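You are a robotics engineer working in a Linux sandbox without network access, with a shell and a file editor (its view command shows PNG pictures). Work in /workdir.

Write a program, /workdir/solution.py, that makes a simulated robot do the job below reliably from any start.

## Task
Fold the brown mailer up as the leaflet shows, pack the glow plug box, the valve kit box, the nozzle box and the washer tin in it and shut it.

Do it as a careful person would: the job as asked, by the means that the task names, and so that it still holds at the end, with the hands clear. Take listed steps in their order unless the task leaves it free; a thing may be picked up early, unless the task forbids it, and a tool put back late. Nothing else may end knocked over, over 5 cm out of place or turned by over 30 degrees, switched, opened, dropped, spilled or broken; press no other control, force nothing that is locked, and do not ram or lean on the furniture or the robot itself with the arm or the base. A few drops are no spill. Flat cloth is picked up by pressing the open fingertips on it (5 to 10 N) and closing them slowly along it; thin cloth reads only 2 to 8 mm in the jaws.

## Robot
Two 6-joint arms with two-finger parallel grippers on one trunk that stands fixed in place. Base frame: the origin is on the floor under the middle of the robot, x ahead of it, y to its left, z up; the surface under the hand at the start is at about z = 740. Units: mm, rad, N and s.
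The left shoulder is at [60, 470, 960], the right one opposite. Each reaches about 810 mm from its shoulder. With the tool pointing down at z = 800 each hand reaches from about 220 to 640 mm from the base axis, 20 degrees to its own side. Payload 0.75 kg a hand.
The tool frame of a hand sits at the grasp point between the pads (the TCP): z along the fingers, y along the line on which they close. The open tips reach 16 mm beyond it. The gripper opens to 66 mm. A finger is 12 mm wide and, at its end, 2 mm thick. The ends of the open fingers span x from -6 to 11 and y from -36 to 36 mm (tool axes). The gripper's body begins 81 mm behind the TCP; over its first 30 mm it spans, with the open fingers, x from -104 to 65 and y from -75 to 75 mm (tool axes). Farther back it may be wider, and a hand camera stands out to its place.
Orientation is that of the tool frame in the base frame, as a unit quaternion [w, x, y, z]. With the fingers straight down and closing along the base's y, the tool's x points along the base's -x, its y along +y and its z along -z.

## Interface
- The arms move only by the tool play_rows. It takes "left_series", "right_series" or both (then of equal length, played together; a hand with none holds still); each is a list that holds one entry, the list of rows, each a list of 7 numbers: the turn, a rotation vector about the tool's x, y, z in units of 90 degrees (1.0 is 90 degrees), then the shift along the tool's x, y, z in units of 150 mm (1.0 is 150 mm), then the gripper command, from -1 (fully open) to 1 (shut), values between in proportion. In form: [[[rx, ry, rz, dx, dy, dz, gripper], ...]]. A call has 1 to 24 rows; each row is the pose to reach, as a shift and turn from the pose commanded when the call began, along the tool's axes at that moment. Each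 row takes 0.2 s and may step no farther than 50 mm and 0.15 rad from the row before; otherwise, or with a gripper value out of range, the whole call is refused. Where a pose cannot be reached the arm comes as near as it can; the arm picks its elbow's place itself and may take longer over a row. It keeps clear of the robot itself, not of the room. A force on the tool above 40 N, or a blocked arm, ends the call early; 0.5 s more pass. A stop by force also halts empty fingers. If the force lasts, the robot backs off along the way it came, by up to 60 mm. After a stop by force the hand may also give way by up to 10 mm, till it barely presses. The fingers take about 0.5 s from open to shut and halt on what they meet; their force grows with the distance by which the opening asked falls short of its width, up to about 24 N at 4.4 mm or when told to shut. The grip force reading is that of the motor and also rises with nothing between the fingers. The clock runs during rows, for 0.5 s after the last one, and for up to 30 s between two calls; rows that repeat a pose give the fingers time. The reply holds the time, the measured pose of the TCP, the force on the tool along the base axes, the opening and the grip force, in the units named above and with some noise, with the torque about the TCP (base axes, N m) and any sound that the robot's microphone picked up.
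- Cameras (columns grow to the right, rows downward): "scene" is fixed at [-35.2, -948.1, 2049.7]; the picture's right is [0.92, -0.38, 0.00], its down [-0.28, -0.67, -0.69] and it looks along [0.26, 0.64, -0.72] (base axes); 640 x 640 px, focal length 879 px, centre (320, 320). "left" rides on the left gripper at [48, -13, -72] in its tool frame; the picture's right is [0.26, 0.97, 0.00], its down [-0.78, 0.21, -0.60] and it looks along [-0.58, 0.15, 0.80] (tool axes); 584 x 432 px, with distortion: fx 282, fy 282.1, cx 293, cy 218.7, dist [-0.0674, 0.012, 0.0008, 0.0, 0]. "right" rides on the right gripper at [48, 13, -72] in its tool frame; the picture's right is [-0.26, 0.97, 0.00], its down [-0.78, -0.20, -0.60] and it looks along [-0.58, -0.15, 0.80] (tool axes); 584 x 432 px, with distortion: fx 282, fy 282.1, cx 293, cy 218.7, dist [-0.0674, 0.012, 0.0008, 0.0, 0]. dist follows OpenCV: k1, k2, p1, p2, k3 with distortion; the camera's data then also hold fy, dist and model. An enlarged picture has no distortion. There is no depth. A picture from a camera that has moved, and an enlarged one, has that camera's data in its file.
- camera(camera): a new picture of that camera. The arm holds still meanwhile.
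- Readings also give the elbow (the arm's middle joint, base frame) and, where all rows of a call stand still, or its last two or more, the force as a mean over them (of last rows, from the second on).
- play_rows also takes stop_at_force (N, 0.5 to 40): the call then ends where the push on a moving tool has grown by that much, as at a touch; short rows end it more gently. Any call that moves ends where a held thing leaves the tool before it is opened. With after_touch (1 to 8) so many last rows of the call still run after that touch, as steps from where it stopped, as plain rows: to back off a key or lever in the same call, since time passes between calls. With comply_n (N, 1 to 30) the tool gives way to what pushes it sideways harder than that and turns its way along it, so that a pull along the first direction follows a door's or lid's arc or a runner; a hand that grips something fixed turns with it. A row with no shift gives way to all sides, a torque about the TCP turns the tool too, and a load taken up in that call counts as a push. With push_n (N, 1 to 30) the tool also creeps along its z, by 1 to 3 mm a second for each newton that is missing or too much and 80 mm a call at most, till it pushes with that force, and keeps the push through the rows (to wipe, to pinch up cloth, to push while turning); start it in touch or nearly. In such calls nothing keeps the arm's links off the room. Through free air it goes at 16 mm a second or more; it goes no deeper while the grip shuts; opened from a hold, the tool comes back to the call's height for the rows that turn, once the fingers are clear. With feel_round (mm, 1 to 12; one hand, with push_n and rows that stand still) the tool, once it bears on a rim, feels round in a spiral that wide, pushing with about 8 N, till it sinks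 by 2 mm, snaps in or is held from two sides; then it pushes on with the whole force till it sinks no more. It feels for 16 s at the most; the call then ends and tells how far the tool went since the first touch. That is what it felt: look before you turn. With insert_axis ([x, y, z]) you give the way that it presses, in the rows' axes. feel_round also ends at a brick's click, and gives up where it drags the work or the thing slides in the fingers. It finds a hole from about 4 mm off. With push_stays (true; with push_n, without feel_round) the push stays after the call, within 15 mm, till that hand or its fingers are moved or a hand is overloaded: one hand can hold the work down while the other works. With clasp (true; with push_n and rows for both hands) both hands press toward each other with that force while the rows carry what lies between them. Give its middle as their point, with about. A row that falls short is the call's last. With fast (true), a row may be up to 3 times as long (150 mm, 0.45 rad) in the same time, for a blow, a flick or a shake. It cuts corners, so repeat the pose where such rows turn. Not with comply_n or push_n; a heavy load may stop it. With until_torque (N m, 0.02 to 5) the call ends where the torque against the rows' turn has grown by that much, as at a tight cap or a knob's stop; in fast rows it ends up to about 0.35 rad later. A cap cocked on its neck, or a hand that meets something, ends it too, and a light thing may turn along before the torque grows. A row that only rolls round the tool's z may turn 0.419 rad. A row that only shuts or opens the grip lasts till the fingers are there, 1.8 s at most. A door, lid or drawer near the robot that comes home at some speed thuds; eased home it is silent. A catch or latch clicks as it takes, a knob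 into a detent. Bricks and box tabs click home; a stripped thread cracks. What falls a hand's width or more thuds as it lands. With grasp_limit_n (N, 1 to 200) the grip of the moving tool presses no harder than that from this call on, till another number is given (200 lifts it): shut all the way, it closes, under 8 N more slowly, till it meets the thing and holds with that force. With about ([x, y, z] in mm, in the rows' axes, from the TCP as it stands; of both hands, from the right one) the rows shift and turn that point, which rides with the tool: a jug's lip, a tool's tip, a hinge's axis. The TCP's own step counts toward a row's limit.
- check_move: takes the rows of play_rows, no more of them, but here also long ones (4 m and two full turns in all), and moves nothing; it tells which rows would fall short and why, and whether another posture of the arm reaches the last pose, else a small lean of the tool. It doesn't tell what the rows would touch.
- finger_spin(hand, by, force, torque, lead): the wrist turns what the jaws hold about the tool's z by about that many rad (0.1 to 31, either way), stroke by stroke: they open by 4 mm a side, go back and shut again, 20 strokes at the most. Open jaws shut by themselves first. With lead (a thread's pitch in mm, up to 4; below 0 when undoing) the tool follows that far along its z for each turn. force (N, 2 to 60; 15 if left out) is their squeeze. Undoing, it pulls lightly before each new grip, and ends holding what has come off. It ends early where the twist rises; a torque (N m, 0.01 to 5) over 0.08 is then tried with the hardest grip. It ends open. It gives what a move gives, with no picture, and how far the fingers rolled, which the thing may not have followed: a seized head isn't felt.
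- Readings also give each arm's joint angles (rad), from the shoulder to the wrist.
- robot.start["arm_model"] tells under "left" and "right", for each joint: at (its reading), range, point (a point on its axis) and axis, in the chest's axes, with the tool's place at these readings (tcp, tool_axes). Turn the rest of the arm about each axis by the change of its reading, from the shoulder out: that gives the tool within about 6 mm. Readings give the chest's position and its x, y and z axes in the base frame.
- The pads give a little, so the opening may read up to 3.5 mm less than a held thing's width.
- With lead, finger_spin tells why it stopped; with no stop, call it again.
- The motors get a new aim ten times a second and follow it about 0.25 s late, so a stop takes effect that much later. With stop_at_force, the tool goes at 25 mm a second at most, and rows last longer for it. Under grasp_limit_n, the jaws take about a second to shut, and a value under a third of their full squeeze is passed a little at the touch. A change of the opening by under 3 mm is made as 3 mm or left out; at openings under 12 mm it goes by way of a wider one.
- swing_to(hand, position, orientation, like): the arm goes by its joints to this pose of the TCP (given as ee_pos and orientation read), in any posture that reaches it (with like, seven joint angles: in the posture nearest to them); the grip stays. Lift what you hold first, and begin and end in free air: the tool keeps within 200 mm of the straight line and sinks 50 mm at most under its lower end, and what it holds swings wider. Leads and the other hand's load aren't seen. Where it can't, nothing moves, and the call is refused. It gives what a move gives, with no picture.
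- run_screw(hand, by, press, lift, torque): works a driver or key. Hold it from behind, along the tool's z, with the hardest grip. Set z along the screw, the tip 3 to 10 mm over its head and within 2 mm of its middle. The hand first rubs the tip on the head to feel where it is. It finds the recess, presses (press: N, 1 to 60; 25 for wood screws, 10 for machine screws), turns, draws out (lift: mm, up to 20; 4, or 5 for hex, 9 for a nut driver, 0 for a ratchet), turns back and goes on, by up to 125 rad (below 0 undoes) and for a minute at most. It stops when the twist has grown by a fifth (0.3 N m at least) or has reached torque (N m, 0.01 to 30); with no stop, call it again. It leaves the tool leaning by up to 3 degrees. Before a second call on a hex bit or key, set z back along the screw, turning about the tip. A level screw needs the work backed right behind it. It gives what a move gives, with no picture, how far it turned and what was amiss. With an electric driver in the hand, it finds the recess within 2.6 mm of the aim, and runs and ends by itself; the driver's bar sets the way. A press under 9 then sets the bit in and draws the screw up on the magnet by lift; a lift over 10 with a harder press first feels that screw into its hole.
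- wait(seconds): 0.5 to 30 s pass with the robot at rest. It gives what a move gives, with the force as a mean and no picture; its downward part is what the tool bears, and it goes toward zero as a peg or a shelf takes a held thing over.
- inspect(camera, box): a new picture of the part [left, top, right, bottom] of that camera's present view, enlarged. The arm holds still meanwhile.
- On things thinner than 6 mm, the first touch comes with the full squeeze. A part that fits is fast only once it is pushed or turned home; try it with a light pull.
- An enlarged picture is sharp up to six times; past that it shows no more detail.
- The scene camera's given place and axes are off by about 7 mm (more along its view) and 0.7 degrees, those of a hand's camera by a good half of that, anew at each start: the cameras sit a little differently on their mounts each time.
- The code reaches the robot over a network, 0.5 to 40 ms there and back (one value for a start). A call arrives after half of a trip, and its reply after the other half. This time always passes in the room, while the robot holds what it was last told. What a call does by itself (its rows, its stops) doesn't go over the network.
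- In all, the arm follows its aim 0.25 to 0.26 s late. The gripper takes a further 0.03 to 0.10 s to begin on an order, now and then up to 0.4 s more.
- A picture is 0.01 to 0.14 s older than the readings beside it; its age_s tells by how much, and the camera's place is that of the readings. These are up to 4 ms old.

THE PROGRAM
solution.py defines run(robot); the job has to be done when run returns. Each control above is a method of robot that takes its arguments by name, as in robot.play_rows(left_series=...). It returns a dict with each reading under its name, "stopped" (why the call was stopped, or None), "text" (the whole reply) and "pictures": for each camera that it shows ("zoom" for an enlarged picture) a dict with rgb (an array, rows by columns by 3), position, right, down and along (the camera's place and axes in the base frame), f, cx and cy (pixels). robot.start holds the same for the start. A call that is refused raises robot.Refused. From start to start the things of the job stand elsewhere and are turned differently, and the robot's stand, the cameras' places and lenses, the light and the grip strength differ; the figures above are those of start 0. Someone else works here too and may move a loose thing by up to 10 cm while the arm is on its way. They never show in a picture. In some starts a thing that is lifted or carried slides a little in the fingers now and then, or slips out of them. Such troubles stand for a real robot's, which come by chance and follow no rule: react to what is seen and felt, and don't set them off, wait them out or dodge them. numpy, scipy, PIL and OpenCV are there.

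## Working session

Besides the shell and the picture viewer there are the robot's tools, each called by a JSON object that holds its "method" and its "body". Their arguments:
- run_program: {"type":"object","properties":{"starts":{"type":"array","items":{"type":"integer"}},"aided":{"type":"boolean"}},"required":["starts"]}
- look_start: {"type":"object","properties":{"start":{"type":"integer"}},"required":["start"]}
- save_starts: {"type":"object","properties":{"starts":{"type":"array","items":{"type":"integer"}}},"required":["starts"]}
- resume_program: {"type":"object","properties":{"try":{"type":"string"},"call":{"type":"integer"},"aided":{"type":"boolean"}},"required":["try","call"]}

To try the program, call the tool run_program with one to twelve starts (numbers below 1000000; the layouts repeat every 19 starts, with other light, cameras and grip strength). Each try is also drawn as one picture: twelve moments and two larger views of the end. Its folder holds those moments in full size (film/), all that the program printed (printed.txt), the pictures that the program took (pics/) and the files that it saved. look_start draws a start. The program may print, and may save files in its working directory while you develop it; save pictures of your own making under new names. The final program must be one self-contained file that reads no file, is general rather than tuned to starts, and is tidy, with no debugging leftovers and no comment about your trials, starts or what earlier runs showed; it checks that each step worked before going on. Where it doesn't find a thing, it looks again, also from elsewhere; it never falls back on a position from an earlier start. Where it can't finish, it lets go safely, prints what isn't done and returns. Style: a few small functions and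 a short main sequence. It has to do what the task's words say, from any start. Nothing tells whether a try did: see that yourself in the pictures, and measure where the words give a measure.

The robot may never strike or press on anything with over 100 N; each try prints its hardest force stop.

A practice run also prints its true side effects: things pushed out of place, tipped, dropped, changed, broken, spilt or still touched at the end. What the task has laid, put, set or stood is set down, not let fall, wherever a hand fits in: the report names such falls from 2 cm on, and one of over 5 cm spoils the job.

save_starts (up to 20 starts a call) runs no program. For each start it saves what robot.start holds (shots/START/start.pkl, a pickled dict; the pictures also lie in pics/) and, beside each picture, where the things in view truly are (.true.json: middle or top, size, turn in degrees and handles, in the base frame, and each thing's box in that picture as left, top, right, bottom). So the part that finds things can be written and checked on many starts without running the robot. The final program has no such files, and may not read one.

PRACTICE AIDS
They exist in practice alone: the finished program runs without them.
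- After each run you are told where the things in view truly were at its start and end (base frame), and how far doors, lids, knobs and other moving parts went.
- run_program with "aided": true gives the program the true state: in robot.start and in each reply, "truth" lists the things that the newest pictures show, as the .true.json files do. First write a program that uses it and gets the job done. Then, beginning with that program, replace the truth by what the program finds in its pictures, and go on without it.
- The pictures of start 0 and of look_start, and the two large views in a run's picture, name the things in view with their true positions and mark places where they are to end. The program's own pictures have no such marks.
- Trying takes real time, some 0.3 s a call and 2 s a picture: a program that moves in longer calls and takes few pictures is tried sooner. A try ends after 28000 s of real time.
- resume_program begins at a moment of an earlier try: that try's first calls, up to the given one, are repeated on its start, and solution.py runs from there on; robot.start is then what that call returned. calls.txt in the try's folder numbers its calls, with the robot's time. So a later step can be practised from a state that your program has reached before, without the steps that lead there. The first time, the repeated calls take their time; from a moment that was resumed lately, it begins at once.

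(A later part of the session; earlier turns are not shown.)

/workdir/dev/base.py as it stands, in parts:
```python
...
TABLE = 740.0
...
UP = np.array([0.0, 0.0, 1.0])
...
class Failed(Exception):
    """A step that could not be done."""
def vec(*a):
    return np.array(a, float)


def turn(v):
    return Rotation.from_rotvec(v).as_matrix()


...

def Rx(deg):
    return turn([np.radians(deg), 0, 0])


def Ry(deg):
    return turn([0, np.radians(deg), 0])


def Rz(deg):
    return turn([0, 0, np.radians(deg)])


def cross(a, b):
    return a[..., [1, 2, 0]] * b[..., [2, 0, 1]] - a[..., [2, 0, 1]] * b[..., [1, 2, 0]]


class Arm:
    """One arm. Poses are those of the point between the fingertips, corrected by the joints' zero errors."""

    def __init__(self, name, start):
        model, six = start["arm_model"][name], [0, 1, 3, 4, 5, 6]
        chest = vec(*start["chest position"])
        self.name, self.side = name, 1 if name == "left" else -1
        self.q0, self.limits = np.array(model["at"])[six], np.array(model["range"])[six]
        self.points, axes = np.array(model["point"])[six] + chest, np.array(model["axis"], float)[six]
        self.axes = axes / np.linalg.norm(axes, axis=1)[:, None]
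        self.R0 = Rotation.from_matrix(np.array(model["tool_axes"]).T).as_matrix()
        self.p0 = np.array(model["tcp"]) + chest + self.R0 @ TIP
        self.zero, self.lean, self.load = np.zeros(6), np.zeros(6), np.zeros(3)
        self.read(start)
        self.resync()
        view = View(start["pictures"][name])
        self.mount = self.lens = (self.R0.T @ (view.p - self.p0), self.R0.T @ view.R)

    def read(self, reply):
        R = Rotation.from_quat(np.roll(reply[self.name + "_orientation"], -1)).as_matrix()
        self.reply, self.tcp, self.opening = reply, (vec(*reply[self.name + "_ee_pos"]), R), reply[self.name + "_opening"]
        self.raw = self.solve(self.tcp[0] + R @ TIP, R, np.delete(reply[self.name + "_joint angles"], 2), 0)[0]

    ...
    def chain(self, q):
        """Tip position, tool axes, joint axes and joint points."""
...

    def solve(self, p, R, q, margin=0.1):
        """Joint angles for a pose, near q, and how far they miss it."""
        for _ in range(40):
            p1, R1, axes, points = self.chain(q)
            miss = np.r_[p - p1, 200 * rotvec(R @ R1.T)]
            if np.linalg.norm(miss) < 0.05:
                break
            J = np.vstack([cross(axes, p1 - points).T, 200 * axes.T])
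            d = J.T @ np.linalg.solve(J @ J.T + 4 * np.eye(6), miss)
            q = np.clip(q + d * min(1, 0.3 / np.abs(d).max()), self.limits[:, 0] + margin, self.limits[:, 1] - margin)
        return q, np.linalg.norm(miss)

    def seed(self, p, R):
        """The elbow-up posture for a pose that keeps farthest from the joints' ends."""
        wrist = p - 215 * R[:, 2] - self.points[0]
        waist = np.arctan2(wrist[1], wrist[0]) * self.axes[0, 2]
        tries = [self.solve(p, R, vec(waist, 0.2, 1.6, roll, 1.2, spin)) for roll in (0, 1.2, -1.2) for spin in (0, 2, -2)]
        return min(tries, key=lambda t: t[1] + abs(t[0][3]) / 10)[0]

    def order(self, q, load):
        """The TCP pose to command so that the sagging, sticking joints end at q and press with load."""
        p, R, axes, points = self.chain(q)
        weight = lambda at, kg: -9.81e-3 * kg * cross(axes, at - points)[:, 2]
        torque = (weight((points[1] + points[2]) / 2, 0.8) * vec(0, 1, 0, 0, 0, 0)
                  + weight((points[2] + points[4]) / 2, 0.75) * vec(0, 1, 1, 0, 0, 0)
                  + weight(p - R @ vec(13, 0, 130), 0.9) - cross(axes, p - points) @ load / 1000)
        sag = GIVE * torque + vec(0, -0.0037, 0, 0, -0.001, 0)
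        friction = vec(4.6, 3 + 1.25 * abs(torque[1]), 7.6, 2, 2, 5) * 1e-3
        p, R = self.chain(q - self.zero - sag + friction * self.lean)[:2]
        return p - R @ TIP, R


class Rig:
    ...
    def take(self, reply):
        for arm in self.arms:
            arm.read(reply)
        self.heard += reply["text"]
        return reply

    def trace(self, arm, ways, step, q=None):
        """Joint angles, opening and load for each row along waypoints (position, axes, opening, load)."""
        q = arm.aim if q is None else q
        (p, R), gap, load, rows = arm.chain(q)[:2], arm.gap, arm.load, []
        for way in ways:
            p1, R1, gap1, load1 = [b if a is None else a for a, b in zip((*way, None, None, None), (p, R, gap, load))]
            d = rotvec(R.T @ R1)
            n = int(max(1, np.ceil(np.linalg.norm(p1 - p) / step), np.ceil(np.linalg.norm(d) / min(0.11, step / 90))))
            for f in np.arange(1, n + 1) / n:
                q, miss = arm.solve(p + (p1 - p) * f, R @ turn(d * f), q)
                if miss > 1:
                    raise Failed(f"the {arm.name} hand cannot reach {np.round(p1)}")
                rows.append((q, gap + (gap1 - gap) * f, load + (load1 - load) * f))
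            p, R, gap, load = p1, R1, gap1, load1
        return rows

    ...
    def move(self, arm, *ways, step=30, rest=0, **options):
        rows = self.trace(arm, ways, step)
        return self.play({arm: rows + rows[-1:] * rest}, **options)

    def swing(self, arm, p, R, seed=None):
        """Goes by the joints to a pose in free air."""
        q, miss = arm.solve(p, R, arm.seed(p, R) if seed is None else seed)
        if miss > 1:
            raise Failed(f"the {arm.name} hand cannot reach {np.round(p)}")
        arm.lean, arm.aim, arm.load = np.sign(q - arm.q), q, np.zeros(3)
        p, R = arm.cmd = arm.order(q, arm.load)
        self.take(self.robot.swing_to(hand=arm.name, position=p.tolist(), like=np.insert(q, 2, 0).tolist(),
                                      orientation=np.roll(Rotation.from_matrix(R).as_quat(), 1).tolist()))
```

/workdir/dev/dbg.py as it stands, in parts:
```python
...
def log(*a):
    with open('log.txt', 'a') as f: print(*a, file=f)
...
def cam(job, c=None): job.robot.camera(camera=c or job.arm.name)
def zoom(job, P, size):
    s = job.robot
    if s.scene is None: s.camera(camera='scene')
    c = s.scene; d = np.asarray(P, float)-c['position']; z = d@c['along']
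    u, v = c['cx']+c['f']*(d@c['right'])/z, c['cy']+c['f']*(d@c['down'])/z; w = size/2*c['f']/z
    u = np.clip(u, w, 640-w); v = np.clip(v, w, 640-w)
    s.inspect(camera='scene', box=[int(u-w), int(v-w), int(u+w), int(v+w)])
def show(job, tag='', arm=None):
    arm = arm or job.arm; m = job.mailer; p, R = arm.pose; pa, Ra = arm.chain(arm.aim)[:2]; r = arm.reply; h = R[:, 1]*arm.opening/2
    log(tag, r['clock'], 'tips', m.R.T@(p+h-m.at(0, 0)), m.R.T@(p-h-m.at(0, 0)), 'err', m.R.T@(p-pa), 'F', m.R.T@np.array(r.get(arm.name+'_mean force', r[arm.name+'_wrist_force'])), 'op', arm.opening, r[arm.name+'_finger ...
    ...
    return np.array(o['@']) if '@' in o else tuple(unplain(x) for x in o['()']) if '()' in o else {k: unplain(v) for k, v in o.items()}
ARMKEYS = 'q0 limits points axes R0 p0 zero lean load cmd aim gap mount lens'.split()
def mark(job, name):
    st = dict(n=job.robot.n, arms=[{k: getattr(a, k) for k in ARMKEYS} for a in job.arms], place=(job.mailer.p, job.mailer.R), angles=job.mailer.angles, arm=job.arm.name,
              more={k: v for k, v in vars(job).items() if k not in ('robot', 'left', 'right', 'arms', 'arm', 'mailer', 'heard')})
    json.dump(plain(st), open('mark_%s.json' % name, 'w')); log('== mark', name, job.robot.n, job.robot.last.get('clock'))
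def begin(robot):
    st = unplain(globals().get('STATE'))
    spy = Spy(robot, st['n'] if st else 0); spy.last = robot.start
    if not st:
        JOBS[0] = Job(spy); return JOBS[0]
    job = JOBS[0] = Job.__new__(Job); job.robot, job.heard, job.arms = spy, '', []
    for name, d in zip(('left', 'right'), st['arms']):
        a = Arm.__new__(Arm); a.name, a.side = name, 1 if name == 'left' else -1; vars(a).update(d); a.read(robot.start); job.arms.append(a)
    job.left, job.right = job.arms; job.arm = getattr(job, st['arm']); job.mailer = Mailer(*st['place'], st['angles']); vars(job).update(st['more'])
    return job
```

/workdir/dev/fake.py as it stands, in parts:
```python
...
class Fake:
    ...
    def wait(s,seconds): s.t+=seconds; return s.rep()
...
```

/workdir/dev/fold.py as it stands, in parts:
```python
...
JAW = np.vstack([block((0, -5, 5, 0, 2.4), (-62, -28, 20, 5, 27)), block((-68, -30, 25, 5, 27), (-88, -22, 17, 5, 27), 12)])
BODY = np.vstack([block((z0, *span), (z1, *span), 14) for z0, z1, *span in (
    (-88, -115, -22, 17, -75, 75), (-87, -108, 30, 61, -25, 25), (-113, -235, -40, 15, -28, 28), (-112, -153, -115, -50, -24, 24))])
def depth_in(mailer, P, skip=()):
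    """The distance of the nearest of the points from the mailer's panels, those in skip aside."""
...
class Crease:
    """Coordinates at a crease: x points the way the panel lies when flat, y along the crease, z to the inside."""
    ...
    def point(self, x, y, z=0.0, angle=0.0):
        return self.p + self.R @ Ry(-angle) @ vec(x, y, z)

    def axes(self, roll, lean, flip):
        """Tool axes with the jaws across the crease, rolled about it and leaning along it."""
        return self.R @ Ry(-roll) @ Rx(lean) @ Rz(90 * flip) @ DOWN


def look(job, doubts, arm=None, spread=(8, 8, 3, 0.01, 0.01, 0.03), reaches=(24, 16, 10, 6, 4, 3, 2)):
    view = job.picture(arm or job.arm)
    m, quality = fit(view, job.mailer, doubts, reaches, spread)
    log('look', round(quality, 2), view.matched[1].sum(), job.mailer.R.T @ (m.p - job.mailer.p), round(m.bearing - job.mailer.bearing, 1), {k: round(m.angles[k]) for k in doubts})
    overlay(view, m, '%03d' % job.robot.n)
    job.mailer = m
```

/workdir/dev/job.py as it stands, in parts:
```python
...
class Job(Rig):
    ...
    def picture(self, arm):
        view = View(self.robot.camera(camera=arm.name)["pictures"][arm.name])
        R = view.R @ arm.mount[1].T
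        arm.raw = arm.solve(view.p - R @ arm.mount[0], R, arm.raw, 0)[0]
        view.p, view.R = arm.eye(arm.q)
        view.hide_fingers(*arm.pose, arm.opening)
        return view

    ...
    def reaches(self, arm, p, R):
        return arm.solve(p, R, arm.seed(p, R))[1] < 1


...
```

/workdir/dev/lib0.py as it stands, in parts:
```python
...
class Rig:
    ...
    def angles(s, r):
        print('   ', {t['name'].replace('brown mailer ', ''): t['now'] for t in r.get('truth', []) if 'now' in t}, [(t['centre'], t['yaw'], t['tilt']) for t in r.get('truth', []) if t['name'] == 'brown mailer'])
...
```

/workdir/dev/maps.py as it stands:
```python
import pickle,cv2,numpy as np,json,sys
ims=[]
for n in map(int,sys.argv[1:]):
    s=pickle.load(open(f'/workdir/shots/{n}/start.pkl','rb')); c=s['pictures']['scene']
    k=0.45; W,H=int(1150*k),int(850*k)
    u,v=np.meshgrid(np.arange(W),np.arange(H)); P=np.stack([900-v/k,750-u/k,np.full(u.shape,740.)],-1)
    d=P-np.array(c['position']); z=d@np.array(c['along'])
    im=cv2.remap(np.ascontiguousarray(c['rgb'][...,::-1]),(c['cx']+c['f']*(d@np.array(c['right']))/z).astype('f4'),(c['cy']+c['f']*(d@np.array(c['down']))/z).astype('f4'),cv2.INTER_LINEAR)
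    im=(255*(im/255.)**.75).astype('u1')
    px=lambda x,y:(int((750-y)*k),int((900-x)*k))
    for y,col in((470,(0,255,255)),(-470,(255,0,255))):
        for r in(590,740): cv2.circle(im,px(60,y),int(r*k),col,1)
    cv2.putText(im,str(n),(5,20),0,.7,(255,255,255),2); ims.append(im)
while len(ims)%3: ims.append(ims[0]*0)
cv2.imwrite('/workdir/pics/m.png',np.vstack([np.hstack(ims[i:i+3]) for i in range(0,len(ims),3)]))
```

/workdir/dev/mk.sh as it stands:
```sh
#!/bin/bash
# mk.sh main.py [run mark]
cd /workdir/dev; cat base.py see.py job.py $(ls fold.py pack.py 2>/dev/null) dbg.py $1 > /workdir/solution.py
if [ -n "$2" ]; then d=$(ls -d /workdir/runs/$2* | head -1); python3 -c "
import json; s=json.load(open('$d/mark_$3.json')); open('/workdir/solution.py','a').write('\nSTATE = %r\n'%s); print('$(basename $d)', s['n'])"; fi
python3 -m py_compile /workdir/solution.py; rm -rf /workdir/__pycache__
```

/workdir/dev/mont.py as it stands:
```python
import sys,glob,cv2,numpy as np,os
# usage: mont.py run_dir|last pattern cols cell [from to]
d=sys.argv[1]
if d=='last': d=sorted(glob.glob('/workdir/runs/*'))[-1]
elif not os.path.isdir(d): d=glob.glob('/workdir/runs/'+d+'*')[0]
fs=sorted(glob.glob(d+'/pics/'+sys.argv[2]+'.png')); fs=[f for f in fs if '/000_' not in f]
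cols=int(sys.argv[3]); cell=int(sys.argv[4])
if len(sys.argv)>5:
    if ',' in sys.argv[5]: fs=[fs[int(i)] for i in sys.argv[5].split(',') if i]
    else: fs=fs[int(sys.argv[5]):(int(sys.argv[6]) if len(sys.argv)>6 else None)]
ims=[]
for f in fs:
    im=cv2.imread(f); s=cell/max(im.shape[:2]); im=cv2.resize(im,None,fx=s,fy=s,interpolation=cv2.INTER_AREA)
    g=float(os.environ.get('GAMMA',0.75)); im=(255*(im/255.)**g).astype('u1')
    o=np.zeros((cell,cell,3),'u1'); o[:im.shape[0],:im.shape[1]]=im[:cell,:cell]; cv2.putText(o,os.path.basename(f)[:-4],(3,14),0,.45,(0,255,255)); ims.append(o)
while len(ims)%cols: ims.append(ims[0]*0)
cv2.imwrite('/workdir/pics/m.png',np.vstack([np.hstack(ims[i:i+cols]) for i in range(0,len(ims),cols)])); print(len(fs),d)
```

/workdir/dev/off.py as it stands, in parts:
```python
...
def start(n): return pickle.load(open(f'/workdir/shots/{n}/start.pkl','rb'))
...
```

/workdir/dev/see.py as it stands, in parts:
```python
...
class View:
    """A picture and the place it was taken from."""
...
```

```bash
cd /workdir/dev; python3 - <<'E'
b=open('base.py').read()
i=b.index("    def solve(self, p, R, q"); j=b.index("    def order(self")
b=b[:i]+'''    def solve(self, p, R, q=None):
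        """Joint angles for a pose, with the wrist bent as in q, and the least room (rad) that they leave."""
        w, (upper, fore, crook) = p - R @ self.wrist - self.points[1], self.links
        bend = (w @ w - upper ** 2 - fore ** 2) / (2 * upper * fore)
        bearing, elbow = np.arctan2(w[1], w[0]), np.arccos(np.clip(bend, -1, 1))
        rise = np.arctan2(np.hypot(w[0], w[1]), w[2]) - np.arctan2(fore * np.sin(elbow), upper + fore * np.cos(elbow))
        M = Ry(-np.degrees(rise + elbow)) @ Rz(-np.degrees(bearing)) @ R
        both = [vec(-self.side * bearing, rise - crook, elbow + crook, -self.side * np.arctan2(s * M[1, 2], s * M[0, 2]),
                    s * np.arccos(np.clip(M[2, 2], -1, 1)), -self.side * np.arctan2(s * M[2, 1], -s * M[2, 0])) for s in (1, -1)]
        q = both[0] if q is None else min(both, key=lambda a: np.abs(a - q).sum())
        return q, min((q - self.limits[:, 0]).min(), (self.limits[:, 1] - q).min(), elbow - 0.2 + min(0, 1 - bend))

'''+b[j:]
b=b.replace('''        self.zero, self.lean, self.load = np.zeros(6), np.zeros(6), np.zeros(3)
        self.read(start)''','''        self.zero, self.lean, self.load = np.zeros(6), np.zeros(6), np.zeros(3)
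        tip, _, _, (_, shoulder, elbow, _, wrist, _) = self.chain(np.zeros(6))
        upper = elbow - shoulder
        self.wrist, self.links = tip - wrist, (np.linalg.norm(upper), np.linalg.norm(wrist - elbow), np.arctan2(upper[0], upper[2]))
        self.read(start)''')
b=b.replace('''np.delete(reply[self.name + "_joint angles"], 2), 0)[0]''','''np.delete(reply[self.name + "_joint angles"], 2))[0]''')
b=b.replace('''                q, miss = arm.solve(p + (p1 - p) * f, R @ turn(d * f), q)
                if miss > 1:''','''                before, (q, room) = q, arm.solve(p + (p1 - p) * f, R @ turn(d * f), q)
                if room < 0.03 or np.abs(q - before).max() > 0.8:''')
i=b.index("    def swing(self"); j=b.index("        arm.lean, arm.aim, arm.load = np.sign")
b=b[:i]+'''    def swing(self, arm, p, R, like=None):
        """Goes by the joints to a pose in free air."""
        q, room = arm.solve(p, R, like)
        if room < 0.03:
            raise Failed(f"the {arm.name} hand cannot reach {np.round(p)}")
'''+b[j:]
b=b.replace('''def Rx(deg):
    return turn([np.radians(deg), 0, 0])


def Ry(deg):
    return turn([0, np.radians(deg), 0])


def Rz(deg):
    return turn([0, 0, np.radians(deg)])
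''','''def Rz(deg):
    c, s = np.cos(np.radians(deg)), np.sin(np.radians(deg))
    return np.array([[c, -s, 0], [s, c, 0], [0, 0, 1]])


def Rx(deg):
    return Rz(deg)[[2, 0, 1]][:, [2, 0, 1]]


def Ry(deg):
    return Rz(deg)[[1, 2, 0]][:, [1, 2, 0]]
''')
open('base.py','w').write(b)
j=open('job.py').read()
j=j.replace("R, arm.raw, 0)[0]","R, arm.raw)[0]").replace("arm.solve(p, R, arm.seed(p, R))[1] < 1","arm.solve(p, R)[1] > 0.1")
open('job.py','w').write(j)
d=open('dbg.py').read()
d=d.replace("gap mount lens","gap mount lens wrist links").replace("vars(a).update(d); a.read","vars(a).update(d)\n        if 'links' not in d:\n            t, _, _, (_, s, e, _, w, _) = a.chain(np.zeros(6)); u = e-s; a.wrist, a.links = t-w, (np.linalg.norm(u), np.linalg.norm(w-e), np.arctan2(u[0], u[2]))\n        a.read")
open('dbg.py','w').write(d)
E
python3 - <<'E'
exec(open('off.py').read())
print(abs(Rx(20)-turn([np.radians(20),0,0])).max(),abs(Ry(20)-turn([0,np.radians(20),0])).max())
for h in ('left','right'):
    a=Arm(h,start(1)); print(a.raw-a.q0)
    for k in range(3):
        q=vec(.5,.2,1.3,1,1,-1)+np.random.randn(6)*.5*[1,1,1,2,3,2]; p,R=a.chain(q)[:2]; q1,room=a.solve(p,R,q); print((q1-q)*1000,room,a.chain(q1)[0]-p)
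E
```

```text
1.1102230246251565e-16 1.1102230246251565e-16
[ 0. -0.  0. -0. -0.  0.]
[-0.34  0.14 -0.01 -0.83 -0.3   1.34] 0.3805648788323057 [-0.01  0.01 -0.01]
[ 0.13  0.07  0.54  1.49  0.22 -0.55] 0.0865318652301339 [-0.02  0.01 -0.01]
[-0.02 -0.23  0.86  1.1  -1.32 -0.3 ] 0.7969363030707055 [-0.    0.   -0.01]
[ 0. -0. -0. -0. -0.  0.]
[  0.16  -0.04   0.43  15.11  -0.2  -14.09] 0.437442889277571 [0.03 0.08 0.03]
[ 0.17 -0.42  0.01  0.31 -0.35  1.04] -0.21497866830037804 [-0.03  0.06  0.02]
[-0.23 -0.63  0.75  0.56 -0.34  0.85] 0.30578132703821703 [-0.07 -0.03  0.14]
```

```bash
cd /workdir/dev; python3 - <<'E'
exec(open('off.py').read())
v=View(start(0)['pictures']['scene'])
for z in (740,780,820,860,900): 
    out=[]
    for u in ((135,208),(350,630),(103,262)):
        d=v.R@vec((u[0]-320)/879,(u[1]-320)/879,1); out.append(v.p+d*(z-v.p[2])/d[2])
    print(z,*out)
# leaflet corners
for u in ((383,245),(503,352),(583,229),(447,121)):
    d=v.R@vec((u[0]-320)/879,(u[1]-320)/879,1); print([v.p+d*(z-v.p[2])/d[2] for z in ((740,) if u[0] in (383,503) else (900,940,980))])
E
python3 maps.py 2 5 7 12 13 15
```

```text
740 [179.99 708.02 740.  ] [ 232.68 -420.98  740.  ] [ 68.72 551.92 740.  ]
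780 [173.41 657.44 780.  ] [ 224.5  -437.08  780.  ] [ 65.55 506.11 780.  ]
820 [166.84 606.86 820.  ] [ 216.32 -453.18  820.  ] [ 62.38 460.3  820.  ]
860 [160.27 556.28 860.  ] [ 208.14 -469.27  860.  ] [ 59.2  414.49 860.  ]
900 [153.7 505.7 900. ] [ 199.96 -485.37  900.  ] [ 56.03 368.67 900.  ]
[array([661.51, 367.72, 740.  ])]
[array([745.16, -13.62, 740.  ])]
[array([967.83,  97.43, 900.  ]), array([932.94,  61.05, 940.  ]), array([898.04,  24.68, 980.  ])]
[array([896.83, 540.12, 900.  ]), array([864.41, 488.34, 940.  ]), array([831.98, 436.56, 980.  ])]
```

View /workdir/pics/m.png

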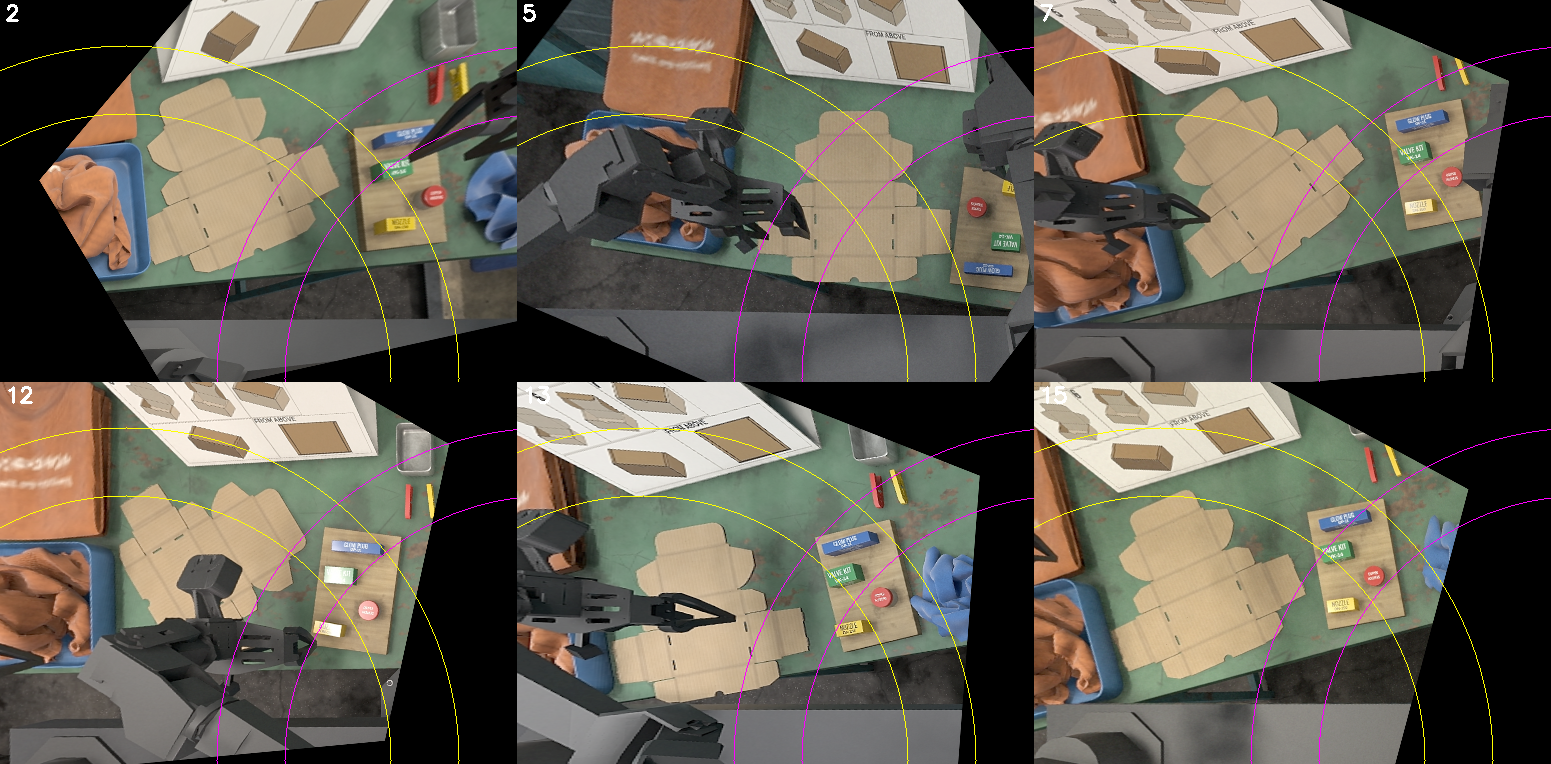

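```bash
cd /workdir/dev; cat >> fold.py <<'E'


def strain(job, arm, ways, skip, like):
    """How near the waypoints (position, axes, opening) bring the arm to its limits and the hand to the things around it."""
    cost, q = 0.0, like
    for p, R, *_ in ways:
        before, (q, room) = q, arm.solve(p, R, q)
        jump = 0 if before is like else np.abs(q - before).max()
        if room < 0.08 or jump > 1.3 or abs(q[4]) < 0.2:
            return np.inf
        cost = max(cost, 1 - room / 0.5, 1 - abs(q[4]) / 0.7)
    poses = [way for way in ways]
    body = np.vstack([p + BODY @ R.T for p, R, *_ in poses])
    jaws = np.vstack([p + (JAW + vec(0, gap / 2, 0)) * (1, s, 1) @ R.T for p, R, gap, *_ in poses for s in (1, -1)])
    clear = min(body[:, 2].min() - TABLE - 8, np.maximum(body[:, 0] - 195, body[:, 2] - 835).min(), depth_in(job.mailer, body, skip[1:]) - 5)
    return cost + 3 * np.clip(1 - clear / 25, 0, None) ** 2 + 3 * np.clip(1 - depth_in(job.mailer, jaws, skip) / 6, 0, None) ** 2


def choose(job, arm, build, options, skip=()):
    """The option whose waypoints suit the arm best, with the wrist's posture for it. Each option begins with its own cost."""
    best = (6, None, None)
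    for own, *option in sorted(options):
        if own >= best[0]:
            break
        ways = build(*option)
        for bend in (1, -1):
            like = vec(0, 0, 0, 0, 99 * bend, 0)
            like = arm.solve(*ways[0][:2], like)[0] if bend > 0 else like + np.r_[np.zeros(3), 0, 0, 0]
            cost = own + strain(job, arm, ways, skip, like) + 0.2 * (bend < 0)
            if cost < best[0]:
                best = (cost, option, arm.solve(*ways[0][:2], like)[0])
    log('choose', round(best[0], 2), best[1], best[2])
    if best[1] is None:
        raise Failed(f"the {arm.name} hand has no way to get there")
    return best[1:]
E
python3 - <<'E'
b=open('base.py').read()
b=b.replace("q = both[0] if q is None else min(both, key=lambda a: np.abs(a - q).sum())","q = both[int(q is not None and q[4] < 0)]")
open('base.py','w').write(b)
f=open('fold.py').read()
f=f.replace('''            like = vec(0, 0, 0, 0, 99 * bend, 0)
            like = arm.solve(*ways[0][:2], like)[0] if bend > 0 else like + np.r_[np.zeros(3), 0, 0, 0]
''','''            like = np.full(6, bend)
''')
open('fold.py','w').write(f)
E
cat > m3.py <<'E'
def run(robot):
    job = begin(robot); arm = job.arm
    name, y, d = 'wingL', 0, 12
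    def pose(c, roll, gap, press, up=0):
        A = c.point(-d, y, 1.5 + up + 5*abs(np.sin(np.radians(lean))))
        return (A + c.R @ Ry(-roll) @ vec(gap/2, 0, 0), c.axes(roll, lean, flip), gap, -press*UP)
    c = Crease(job.mailer, name)
    def build(l, f):
        nonlocal lean, flip
        lean, flip = l, f
        return [pose(c, 0, 66, 0, 100)]+[pose(c, a, 66-a/3, 0) for a in (0, 20, 40, 60)]
    lean = flip = 0
    (lean, flip), like = choose(job, arm, build, [(abs(l)/60, l, f) for l in range(-40, 41, 10) for f in (1, -1)])
    job.swing(arm, *pose(c, -1.5, 66, 0, 120)[:2], like)
    job.move(arm, pose(c, -1.5, 66, 0, 45), rest=1); look(job, {}); c = Crease(job.mailer, name); show(job, 'hover')
    job.move(arm, pose(c, -1.5, 66, 0, 8), rest=1); look(job, {}); c = Crease(job.mailer, name); show(job, 'near')
    job.move(arm, pose(c, -1.5, 66, 0), pose(c, -1.5, 66, 7), pose(c, -1.5, 66, 14), step=4, rest=1); show(job, 'down'); cam(job)
    mark(job, 'down')
    r = c.width
    shut = lambda w: (w[0], w[1], 0, w[3])
    job.move(arm, shut(pose(c, -1.5, r+d, 14)), step=1, rest=4, grasp_limit_n=8); show(job, 'shut'); cam(job)
    for th in (15, 30, 45, 60, 75):
        e = vec(d + r*np.cos(np.radians(th)), r*np.sin(np.radians(th)) - 1.5)
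        job.move(arm, shut(pose(c, np.degrees(np.arctan2(e[1], e[0])), np.hypot(*e), 14)), step=5, rest=1); show(job, str(th)); 
        if th % 30: cam(job)
    zoom(job, c.p, 330)
    job.move(arm, pose(c, 50, 66, 14), rest=2); job.move(arm, pose(c, 30, 66, 7), pose(c, 10, 66, 0, 10), pose(c, 0, 66, 0, 60)); 
    job.mailer.angles[name] = 35; look(job, {name: 15}); mark(job, 'one')
E
./mk.sh m3.py 020 cal; python3 fake.py 0; grep choose /tmp/fk/log.txt
```

```text
020_start0 19
0 FAILED File "/workdir/dev/fake.py", line 55, in <module>
    try: ns['run'](f); print('ok',n,f.calls,'calls',f.pics,'pics',round(f.t),'s')
         ~~~~~~~~~^^^
  File "/workdir/solution.py", line 667, in run
    (lean, flip), like = choose(job, arm, build, [(abs(l)/60, l, f) for l in range(-40, 41, 10) for f in (1, -1)])
                         ~~~~~~^^^^^^^^^^^^^^^^^^^^^^^^^^^^^^^^^^^^^^^^^^^^^^^^^^^^^^^^^^^^^^^^^^^^^^^^^^^^^^^^^^^
  File "/workdir/solution.py", line 583, in choose
    raise Failed(f"the {arm.name} hand has no way to get there")
Failed: the left hand has no way to get there
choose 6 None None
```

```bash
cd /workdir/dev; sed -i 's/(0, 20, 40, 60)/(0, 20, 40, 50)/; s/(15, 30, 45, 60, 75)/(15, 30, 45, 62)/; s/pose(c, 50, 66, 14), rest=2/pose(c, 48, 66, 14), rest=2/' m3.py; ./mk.sh m3.py 020 cal; python3 fake.py 0; grep choose /tmp/fk/log.txt
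```

```text
020_start0 19
ok 0 11 calls 9 pics 17 s
choose 1.76 [-10, -1] [ 0.3  0.5  1.6 -0.1  0.9  0.4]
```

{"method": "resume_program", "body": {"try": "020_start0", "call": 19, "aided": true}}

```text
start 0: the program ran to its end; ended at 44 s after 21 calls; force stops 0; side effects: none; picture: runs/021_start0/film.png
truly, at the start (base frame, mm): brown mailer middle [368.0, 226.0, 741.0], turned -86.0 degrees; glow plug box middle [544.0, -130.0, 762.0], turned -83.0 degrees; brown mailer inside top [372.0, 227.0, 743.0], turned -86.0 degrees; valve kit box middle [478.0, -105.0, 761.0], turned -83.0 degrees; nozzle box middle [362.0, -106.0, 762.0], turned -89.0 degrees; washer tin middle [418.0, -182.0, 761.0], turned -86.0 degrees; spares board middle [452.0, -137.0, 746.0], turned -86.0 degrees; blue cloth middle [396.0, -345.0, 758.0], its own corners [[513.0, -305.0, 751.0], [476.0, -386.0, 741.0], [299.0, -335.0, 741.0], [396.0, -254.0, 748.0]], 26% lying open; brown mailer right front ear middle [294.0, 108.0, 741.0], turned to -0.0 degrees (shut 90.0, open 0.0); brown mailer right outer wall middle [376.0, 104.0, 741.0], turned to -0.0 degrees (shut 90.0, open 0.0); brown mailer right wall top middle [378.0, 72.0, 741.0], turned to 0.0 degrees (shut 90.0, open 0.0); brown mailer front wall middle [285.0, 221.0, 741.0], turned to 0.0 degrees (shut 90.0, open 0.0); brown mailer right inner wall middle [380.0, 40.0, 741.0], turned to 0.0 degrees (shut 90.0, open 0.0); brown mailer right back ear middle [456.0, 118.0, 741.0], turned to 0.0 degrees (shut 90.0, open 0.0); brown mailer back wall middle [451.0, 232.0, 741.0], turned to -0.0 degrees (shut 90.0, open 0.0); brown mailer left front ear middle [279.0, 335.0, 741.0], turned to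 -0.0 degrees (shut 90.0, open 0.0)
truly, at the end (base frame, mm): brown mailer middle [369.0, 219.0, 742.0], turned -87.0 degrees; glow plug box middle [544.0, -130.0, 762.0], turned -83.0 degrees; brown mailer inside top [373.0, 220.0, 743.0], turned -87.0 degrees; valve kit box middle [478.0, -105.0, 761.0], turned -83.0 degrees; nozzle box middle [362.0, -106.0, 762.0], turned -89.0 degrees; washer tin middle [418.0, -182.0, 761.0], turned -86.0 degrees; brown mailer left lid wing middle [528.0, 332.0, 745.0], turned to 9.4 degrees (shut 90.0, open 0.0); brown mailer left back ear middle [445.0, 338.0, 742.0], turned to 0.1 degrees (shut 90.0, open 0.0); brown mailer lid middle [534.0, 229.0, 742.0], turned to -0.0 degrees (shut 90.0, open 0.0); brown mailer tuck flap middle [611.0, 233.0, 742.0], turned to 0.1 degrees (shut 90.0, open 0.0); brown mailer back wall middle [453.0, 224.0, 742.0], turned to -0.0 degrees (shut 90.0, open 0.0); brown mailer left outer wall middle [363.0, 342.0, 742.0], turned to 0.0 degrees (shut 90.0, open 0.0); brown mailer left wall top middle [361.0, 374.0, 742.0], turned to -0.0 degrees (shut 90.0, open 0.0); brown mailer left inner wall middle [359.0, 406.0, 742.0], turned to -0.0 degrees (shut 90.0, open 0.0); brown mailer right lid wing middle [540.0, 126.0, 742.0], turned to 0.0 degrees (shut 90.0, open 0.0); brown mailer right back ear middle [457.0, 111.0, 742.0], turned to 0.0 degrees (shut 90.0, open 0.0)
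truly, parts that move: brown mailer right front ear turns from 90 (shut) to 0 (open) degrees: -0 at the start, -0 to -0 on the way, -0 at the end; brown mailer right outer wall turns from 90 (shut) to 0 (open) degrees: -0 at the start, -0 to -0 on the way, -0 at the end; brown mailer right wall top turns from 90 (shut) to 0 (open) degrees: 0 at the start, 0 to 0 on the way, 0 at the end; brown mailer front wall turns from 90 (shut) to 0 (open) degrees: 0 at the start, 0 to 0 on the way, 0 at the end; brown mailer right inner wall turns from 90 (shut) to 0 (open) degrees: 0 at the start, 0 to 0 on the way, 0 at the end; brown mailer right back ear turns from 90 (shut) to 0 (open) degrees: 0 at the start, 0 to 0 on the way, 0 at the end; brown mailer back wall turns from 90 (shut) to 0 (open) degrees: -0 at the start, -0 to -0 on the way, -0 at the end; brown mailer left front ear turns from 90 (shut) to 0 (open) degrees: -0 at the start, -0 to -0 on the way, -0 at the end
```

```bash
cd /workdir/dev; cat ../runs/021_start0/log.txt | cut -c1-190; python3 mont.py last '*' 3 480 | tail -1
```

```text
choose 1.76 [-10, -1] [ 0.3  0.5  1.6 -0.1  0.9  0.4]
   #20  (368.0, 226.0, 741.0, 4.0, 0)
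look 0.67 40 [ 0.7  2.4 -1.1] 0.1 {}
hover 28.4 tips [175.1 133.7  50.7] [175.3  67.8  52.2] err [0.9 0.4 1.5] F [ 1.6 -0.3  2.1] op 65.9 0.0
look 0.65 39 [-0.5  0.2 -0.1] -0.2 {}
near 29.8 tips [175.4 135.5  10.9] [175.7  69.7  12.4] err [ 0.2 -0.6  0.4] F [ 0.7 -0.9  2.9] op 65.9 0.0
   #25  (368.0, 226.0, 742.0, 4.0, 0)
down 31.6 tips [175.4 135.7   2.4] [175.3  69.8   4.1] err [ 0.3 -0.2  0.2] F [ 4.9 -2.8 10.7] op 65.9 0.0
== mark down 26 None
   #27  (368.0, 227.0, 742.0, 4.0, 0)
shut 33.4 tips [174.7 131.2   2.5] [175.2  71.    4.1] err [-0.1  0.2  0.2] F [-3.9  2.2  8.7] op 60.2 7.1
   #29 LLW=16 (368.0, 227.0, 742.0, 4.0, 0)
15 34.9 tips [174.7 129.2  15.8] [175.4  70.9   4.8] err [-0.  -0.1  0.7] F [-3.   2.5 10.1] op 59.3 6.7
   #31 LLW=27 (368.0, 226.0, 742.0, 3.0, 0)
30 37.0 tips [174.8 123.3  25.4] [175.7  76.4   5.5] err [ 0.2  2.2 -0.2] F [-1.4  3.   7.5] op 50.9 3.3
   #32 LLW=10 (365.0, 225.0, 742.0, 4.0, 0)
45 38.5 tips [171.6 104.8  21.9] [171.9  81.8   5.8] err [-3.3 -0.3 -7. ] F [-5.8  5.2  4.1] op 28.1 0.0
   #34 LLW=9 (365.0, 225.0, 742.0, 4.0, 0)
62 40.2 tips [169.9  86.   13.8] [169.9  86.   13.8] err [ -5.1  -1.7 -11.4] F [-9.   6.9  3.6] op 0.0 15.1
   #38 LLW=9 (370.0, 221.0, 742.0, 4.0, 0)
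   #39 LLW=9 (369.0, 219.0, 742.0, 3.0, 0)
look 0.43 26 [-2.  -6.   0.7] -0.7 {'wingL': 23}
== mark one 40 None
11 /workdir/runs/021_start0
```

View /workdir/pics/m.png

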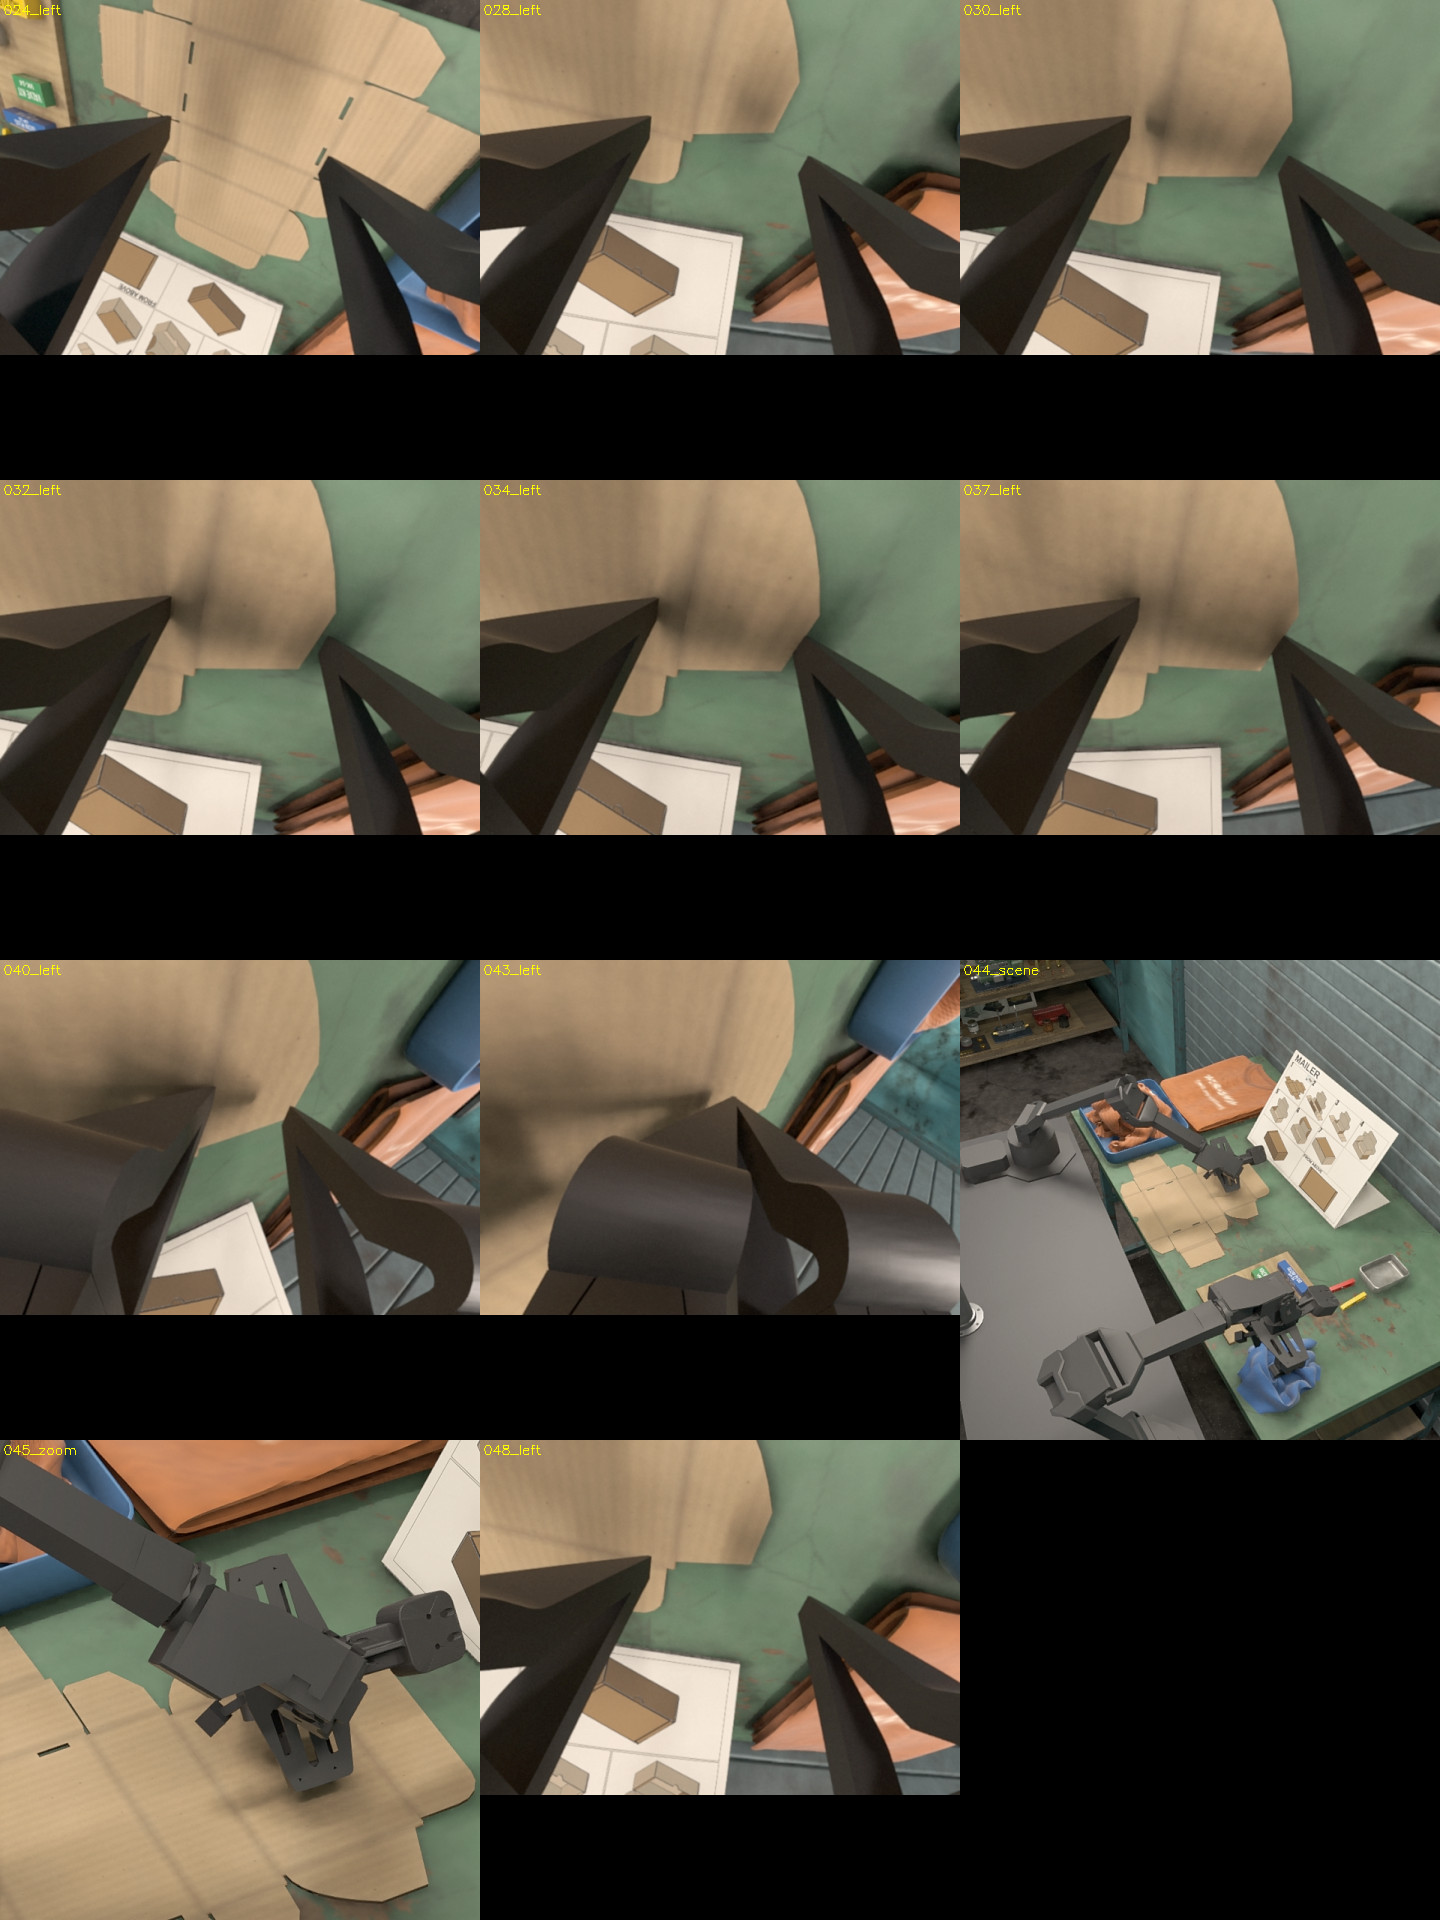

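```bash
cd /workdir/dev; cat >> fold.py <<'E'


def stroke(width, start, back, most, goal):
    """Rows of (crease angle, roll, opening) for one finger raising a panel while the other stays back behind the crease."""
    anchor, rows, grip = vec(-back, 0, 1.5), [], max(0, width * np.sin(np.radians(start)) - 1)
    for angle in np.r_[np.arange(start, goal, 4.0), goal]:
        edge, outward = Ry(-angle) @ vec(width, 0, -1.5) - anchor, Ry(-angle) @ -UP
        rolling = np.degrees(np.arctan2(edge[2], edge[0]) - np.arcsin(min(1, (grip - 0.5) / np.linalg.norm(edge))))
        roll = min(most, max(rolling, most * (angle - start) / max(115 - start, 25) - 2))
        across, up = Ry(-roll)[:, 0], Ry(-roll)[:, 2]
        gap = max(edge @ across - 0.09 * edge @ up, (1.5 - anchor @ outward) / (across @ outward) if angle - roll > 80 else 0)
        jammed = rolling > most and angle - roll < 48
        short = angle - roll > 88 and np.linalg.norm(anchor + gap * across) < 17
        if rows and (jammed or short or edge @ across < 7 or gap < 14):
            break
        rows.append((angle, roll, gap))
    return rows


def lever(job, name, spots, goal, leans=range(-40, 41, 10), press=24, hold=0):
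    """One stroke that bends a panel toward the goal angle."""
    arm, start = job.arm, job.mailer.angles[name]

    def pose(roll, gap, press=0, up=0, squeeze=0):
        anchor = c.point(-back, spot, 1.5 + up + 5 * abs(np.sin(np.radians(lean))))
        return anchor + c.R @ Ry(-roll) @ vec(gap / 2, 0, 0), c.axes(roll, lean, flip), gap - squeeze, -press * c.R[:, 2]

    def build(*option):
        nonlocal spot, lean, flip, most
        spot, lean, flip, most = option
        rows = stroke(c.width, start, back, most, goal)
        return [pose(0, 66, 0, 90)] + [pose(*rows[k][1:]) for k in np.linspace(0, len(rows) - 1, 4).astype(int)]

    c = Crease(job.mailer, name)
    back, spot, lean, flip, most = min(c.width + 8, 63.5 - (c.width + start / 12) * np.cos(np.radians(start)) - start / 30), 0, 0, 0, 0
    options = [(abs(l) / 60 + k / 10 + abs(m - (50 if start < 40 else 38)) / 15, s, l, f, m)
               for k, s in enumerate(spots) for l in leans for f in (1, -1) for m in (50, 44, 38, 32)]
    (spot, lean, flip, most), like = choose(job, arm, build, options, [name])
    rows, top = stroke(c.width, start, back, most, goal), c.width * np.sin(np.radians(start))
    go(job, arm, *pose(-2, 66, 0, top + 30)[:2], like)
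    look(job, {})
    c = Crease(job.mailer, name)
    job.move(arm, pose(-2, 66, 0, 6)); job.move(arm, pose(-2, 66), pose(-2, 66, 8), step=4)
    job.move(arm, pose(-2, rows[0][2], 8, 0, 4), step=2, rest=2, grasp_limit_n=6 if start < 40 else 14); show(job, 'shut')
    job.move(arm, pose(-1, rows[0][2], press, 0, 4), step=2)
    for part in np.array_split(rows, 4):
        job.move(arm, *[pose(roll, gap, press, 0, 4 if angle - roll < 45 else 2) for angle, roll, gap in part], step=8); show(job, str(part[-1]))
    if hold: job.take(job.robot.wait(seconds=hold))
    roll = rows[-1][1]
    job.move(arm, pose(roll, rows[-1][2], 12), pose(roll / 2, 66, 12), pose(0, 66, 6), pose(0, 66), step=12, grasp_limit_n=200); show(job, 'open')
    job.move(arm, pose(0, 66, 0, c.width + 10))


def go(job, arm, p, R, like):
    """Takes the open hand to a pose above the work."""
    q, here = arm.solve(p, R, like)[0], arm.chain(arm.aim)
    if np.abs(q - arm.aim).max() > 0.7:
        job.move(arm, (here[0] + UP * max(0, TABLE + 150 - here[0][2]), None, 66))
        job.swing(arm, p + UP * max(0, TABLE + 150 - p[2]), R, like)
    job.move(arm, (p, R, 66), rest=1)
E
cat >> dbg.py <<'E'
TRUE = {'front': 'front wall', 'back': 'back wall', 'lid': 'lid', 'flap': 'tuck flap'}
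for s_, w_ in (('L', 'left'), ('R', 'right')):
    TRUE.update({k+s_: w_+' '+v for k, v in {'front ear': 'front ear', 'back ear': 'back ear', 'wing': 'lid wing', 'outer': 'outer wall', 'top': 'wall top', 'inner': 'inner wall'}.items()})
def truth(job):
    for k, v in TRUE.items():
        t = job.robot.T.get('brown mailer '+v)
        if t: job.mailer.angles[k] = t['now']
E
cat > m3.py <<'E'
def run(robot):
    job = begin(robot)
    for k in range(5):
        lever(job, 'wingL', [0], 170); 
        job.mailer.angles['wingL'] = (26, 44, 66, 90, 95)[k]; cam(job); truth(job)
        if job.mailer.angles['wingL'] > 88: break
    mark(job, 'one')
E
./mk.sh m3.py 020 cal; python3 fake.py 0; grep -E 'choose|^\[' /tmp/fk/log.txt | cut -c1-60
```

```text
020_start0 19
ok 0 46 calls 8 pics 60 s
choose 1.02 [0, -10, 1, 44] [ 0.3  0.5  1.6 -0.1  0.9 -2.7]
[12.   7.2 63.2] 9.1 tips [175.2  70.6   4.3] [175.1 129.4  
[28.  20.  61.9] 10.4 tips [175.2  70.5   4.8] [175.1 125.  
[44.  33.  59.9] 11.7 tips [175.2  70.3   5.2] [175.1 117.2 
[56. 43. 58.] 12.8 tips [175.2  70.    5.5] [175.1 109.5  42
choose 1.18 [0, 0, 1, 44] [ 0.3  0.6  1.4  0.   1.1 -2.8]
[38.   7.6 57.5] 22.6 tips [175.2  68.4   3.4] [175.1 121.4 
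[54.  19.5 54.6] 23.9 tips [175.2  68.3   3.9] [175.1 115.9 
[70.  31.5 50.9] 25.2 tips [175.2  68.1   4.3] [175.1 108.  
[86.  43.9 46.6] 26.5 tips [175.1  67.8   4.6] [175.1  98.5 
choose 0.72 [0, -10, 1, 38] [ 0.3  0.5  1.6 -0.1  0.9 -2.7]
[64.  10.8 50.9] 36.9 tips [175.2  59.7   4.2] [175.1 107.7 
[84.  22.1 43. ] 38.4 tips [175.2  59.6   4.4] [175.1  97.6 
[104.   32.3  33.1] 39.9 tips [175.2  59.5   4.6] [175.1  85
[124.   38.   20.1] 41.4 tips [175.1  59.4   4.7] [175.1  73
choose 0.78 [0, -10, 1, 38] [ 0.4  0.5  1.6 -0.1  0.9 -2.7]
[86.  13.5 50.5] 51.8 tips [175.2  44.4   4.3] [175.1  91.5 
[110.   32.1  41.6] 53.5 tips [175.2  44.2   4.6] [175.1  77
[134.   38.   28.5] 55.2 tips [175.1  44.1   4.7] [175.1  65
[154.   38.   19.1] 56.7 tips [175.1  44.1   4.7] [175.1  57
```

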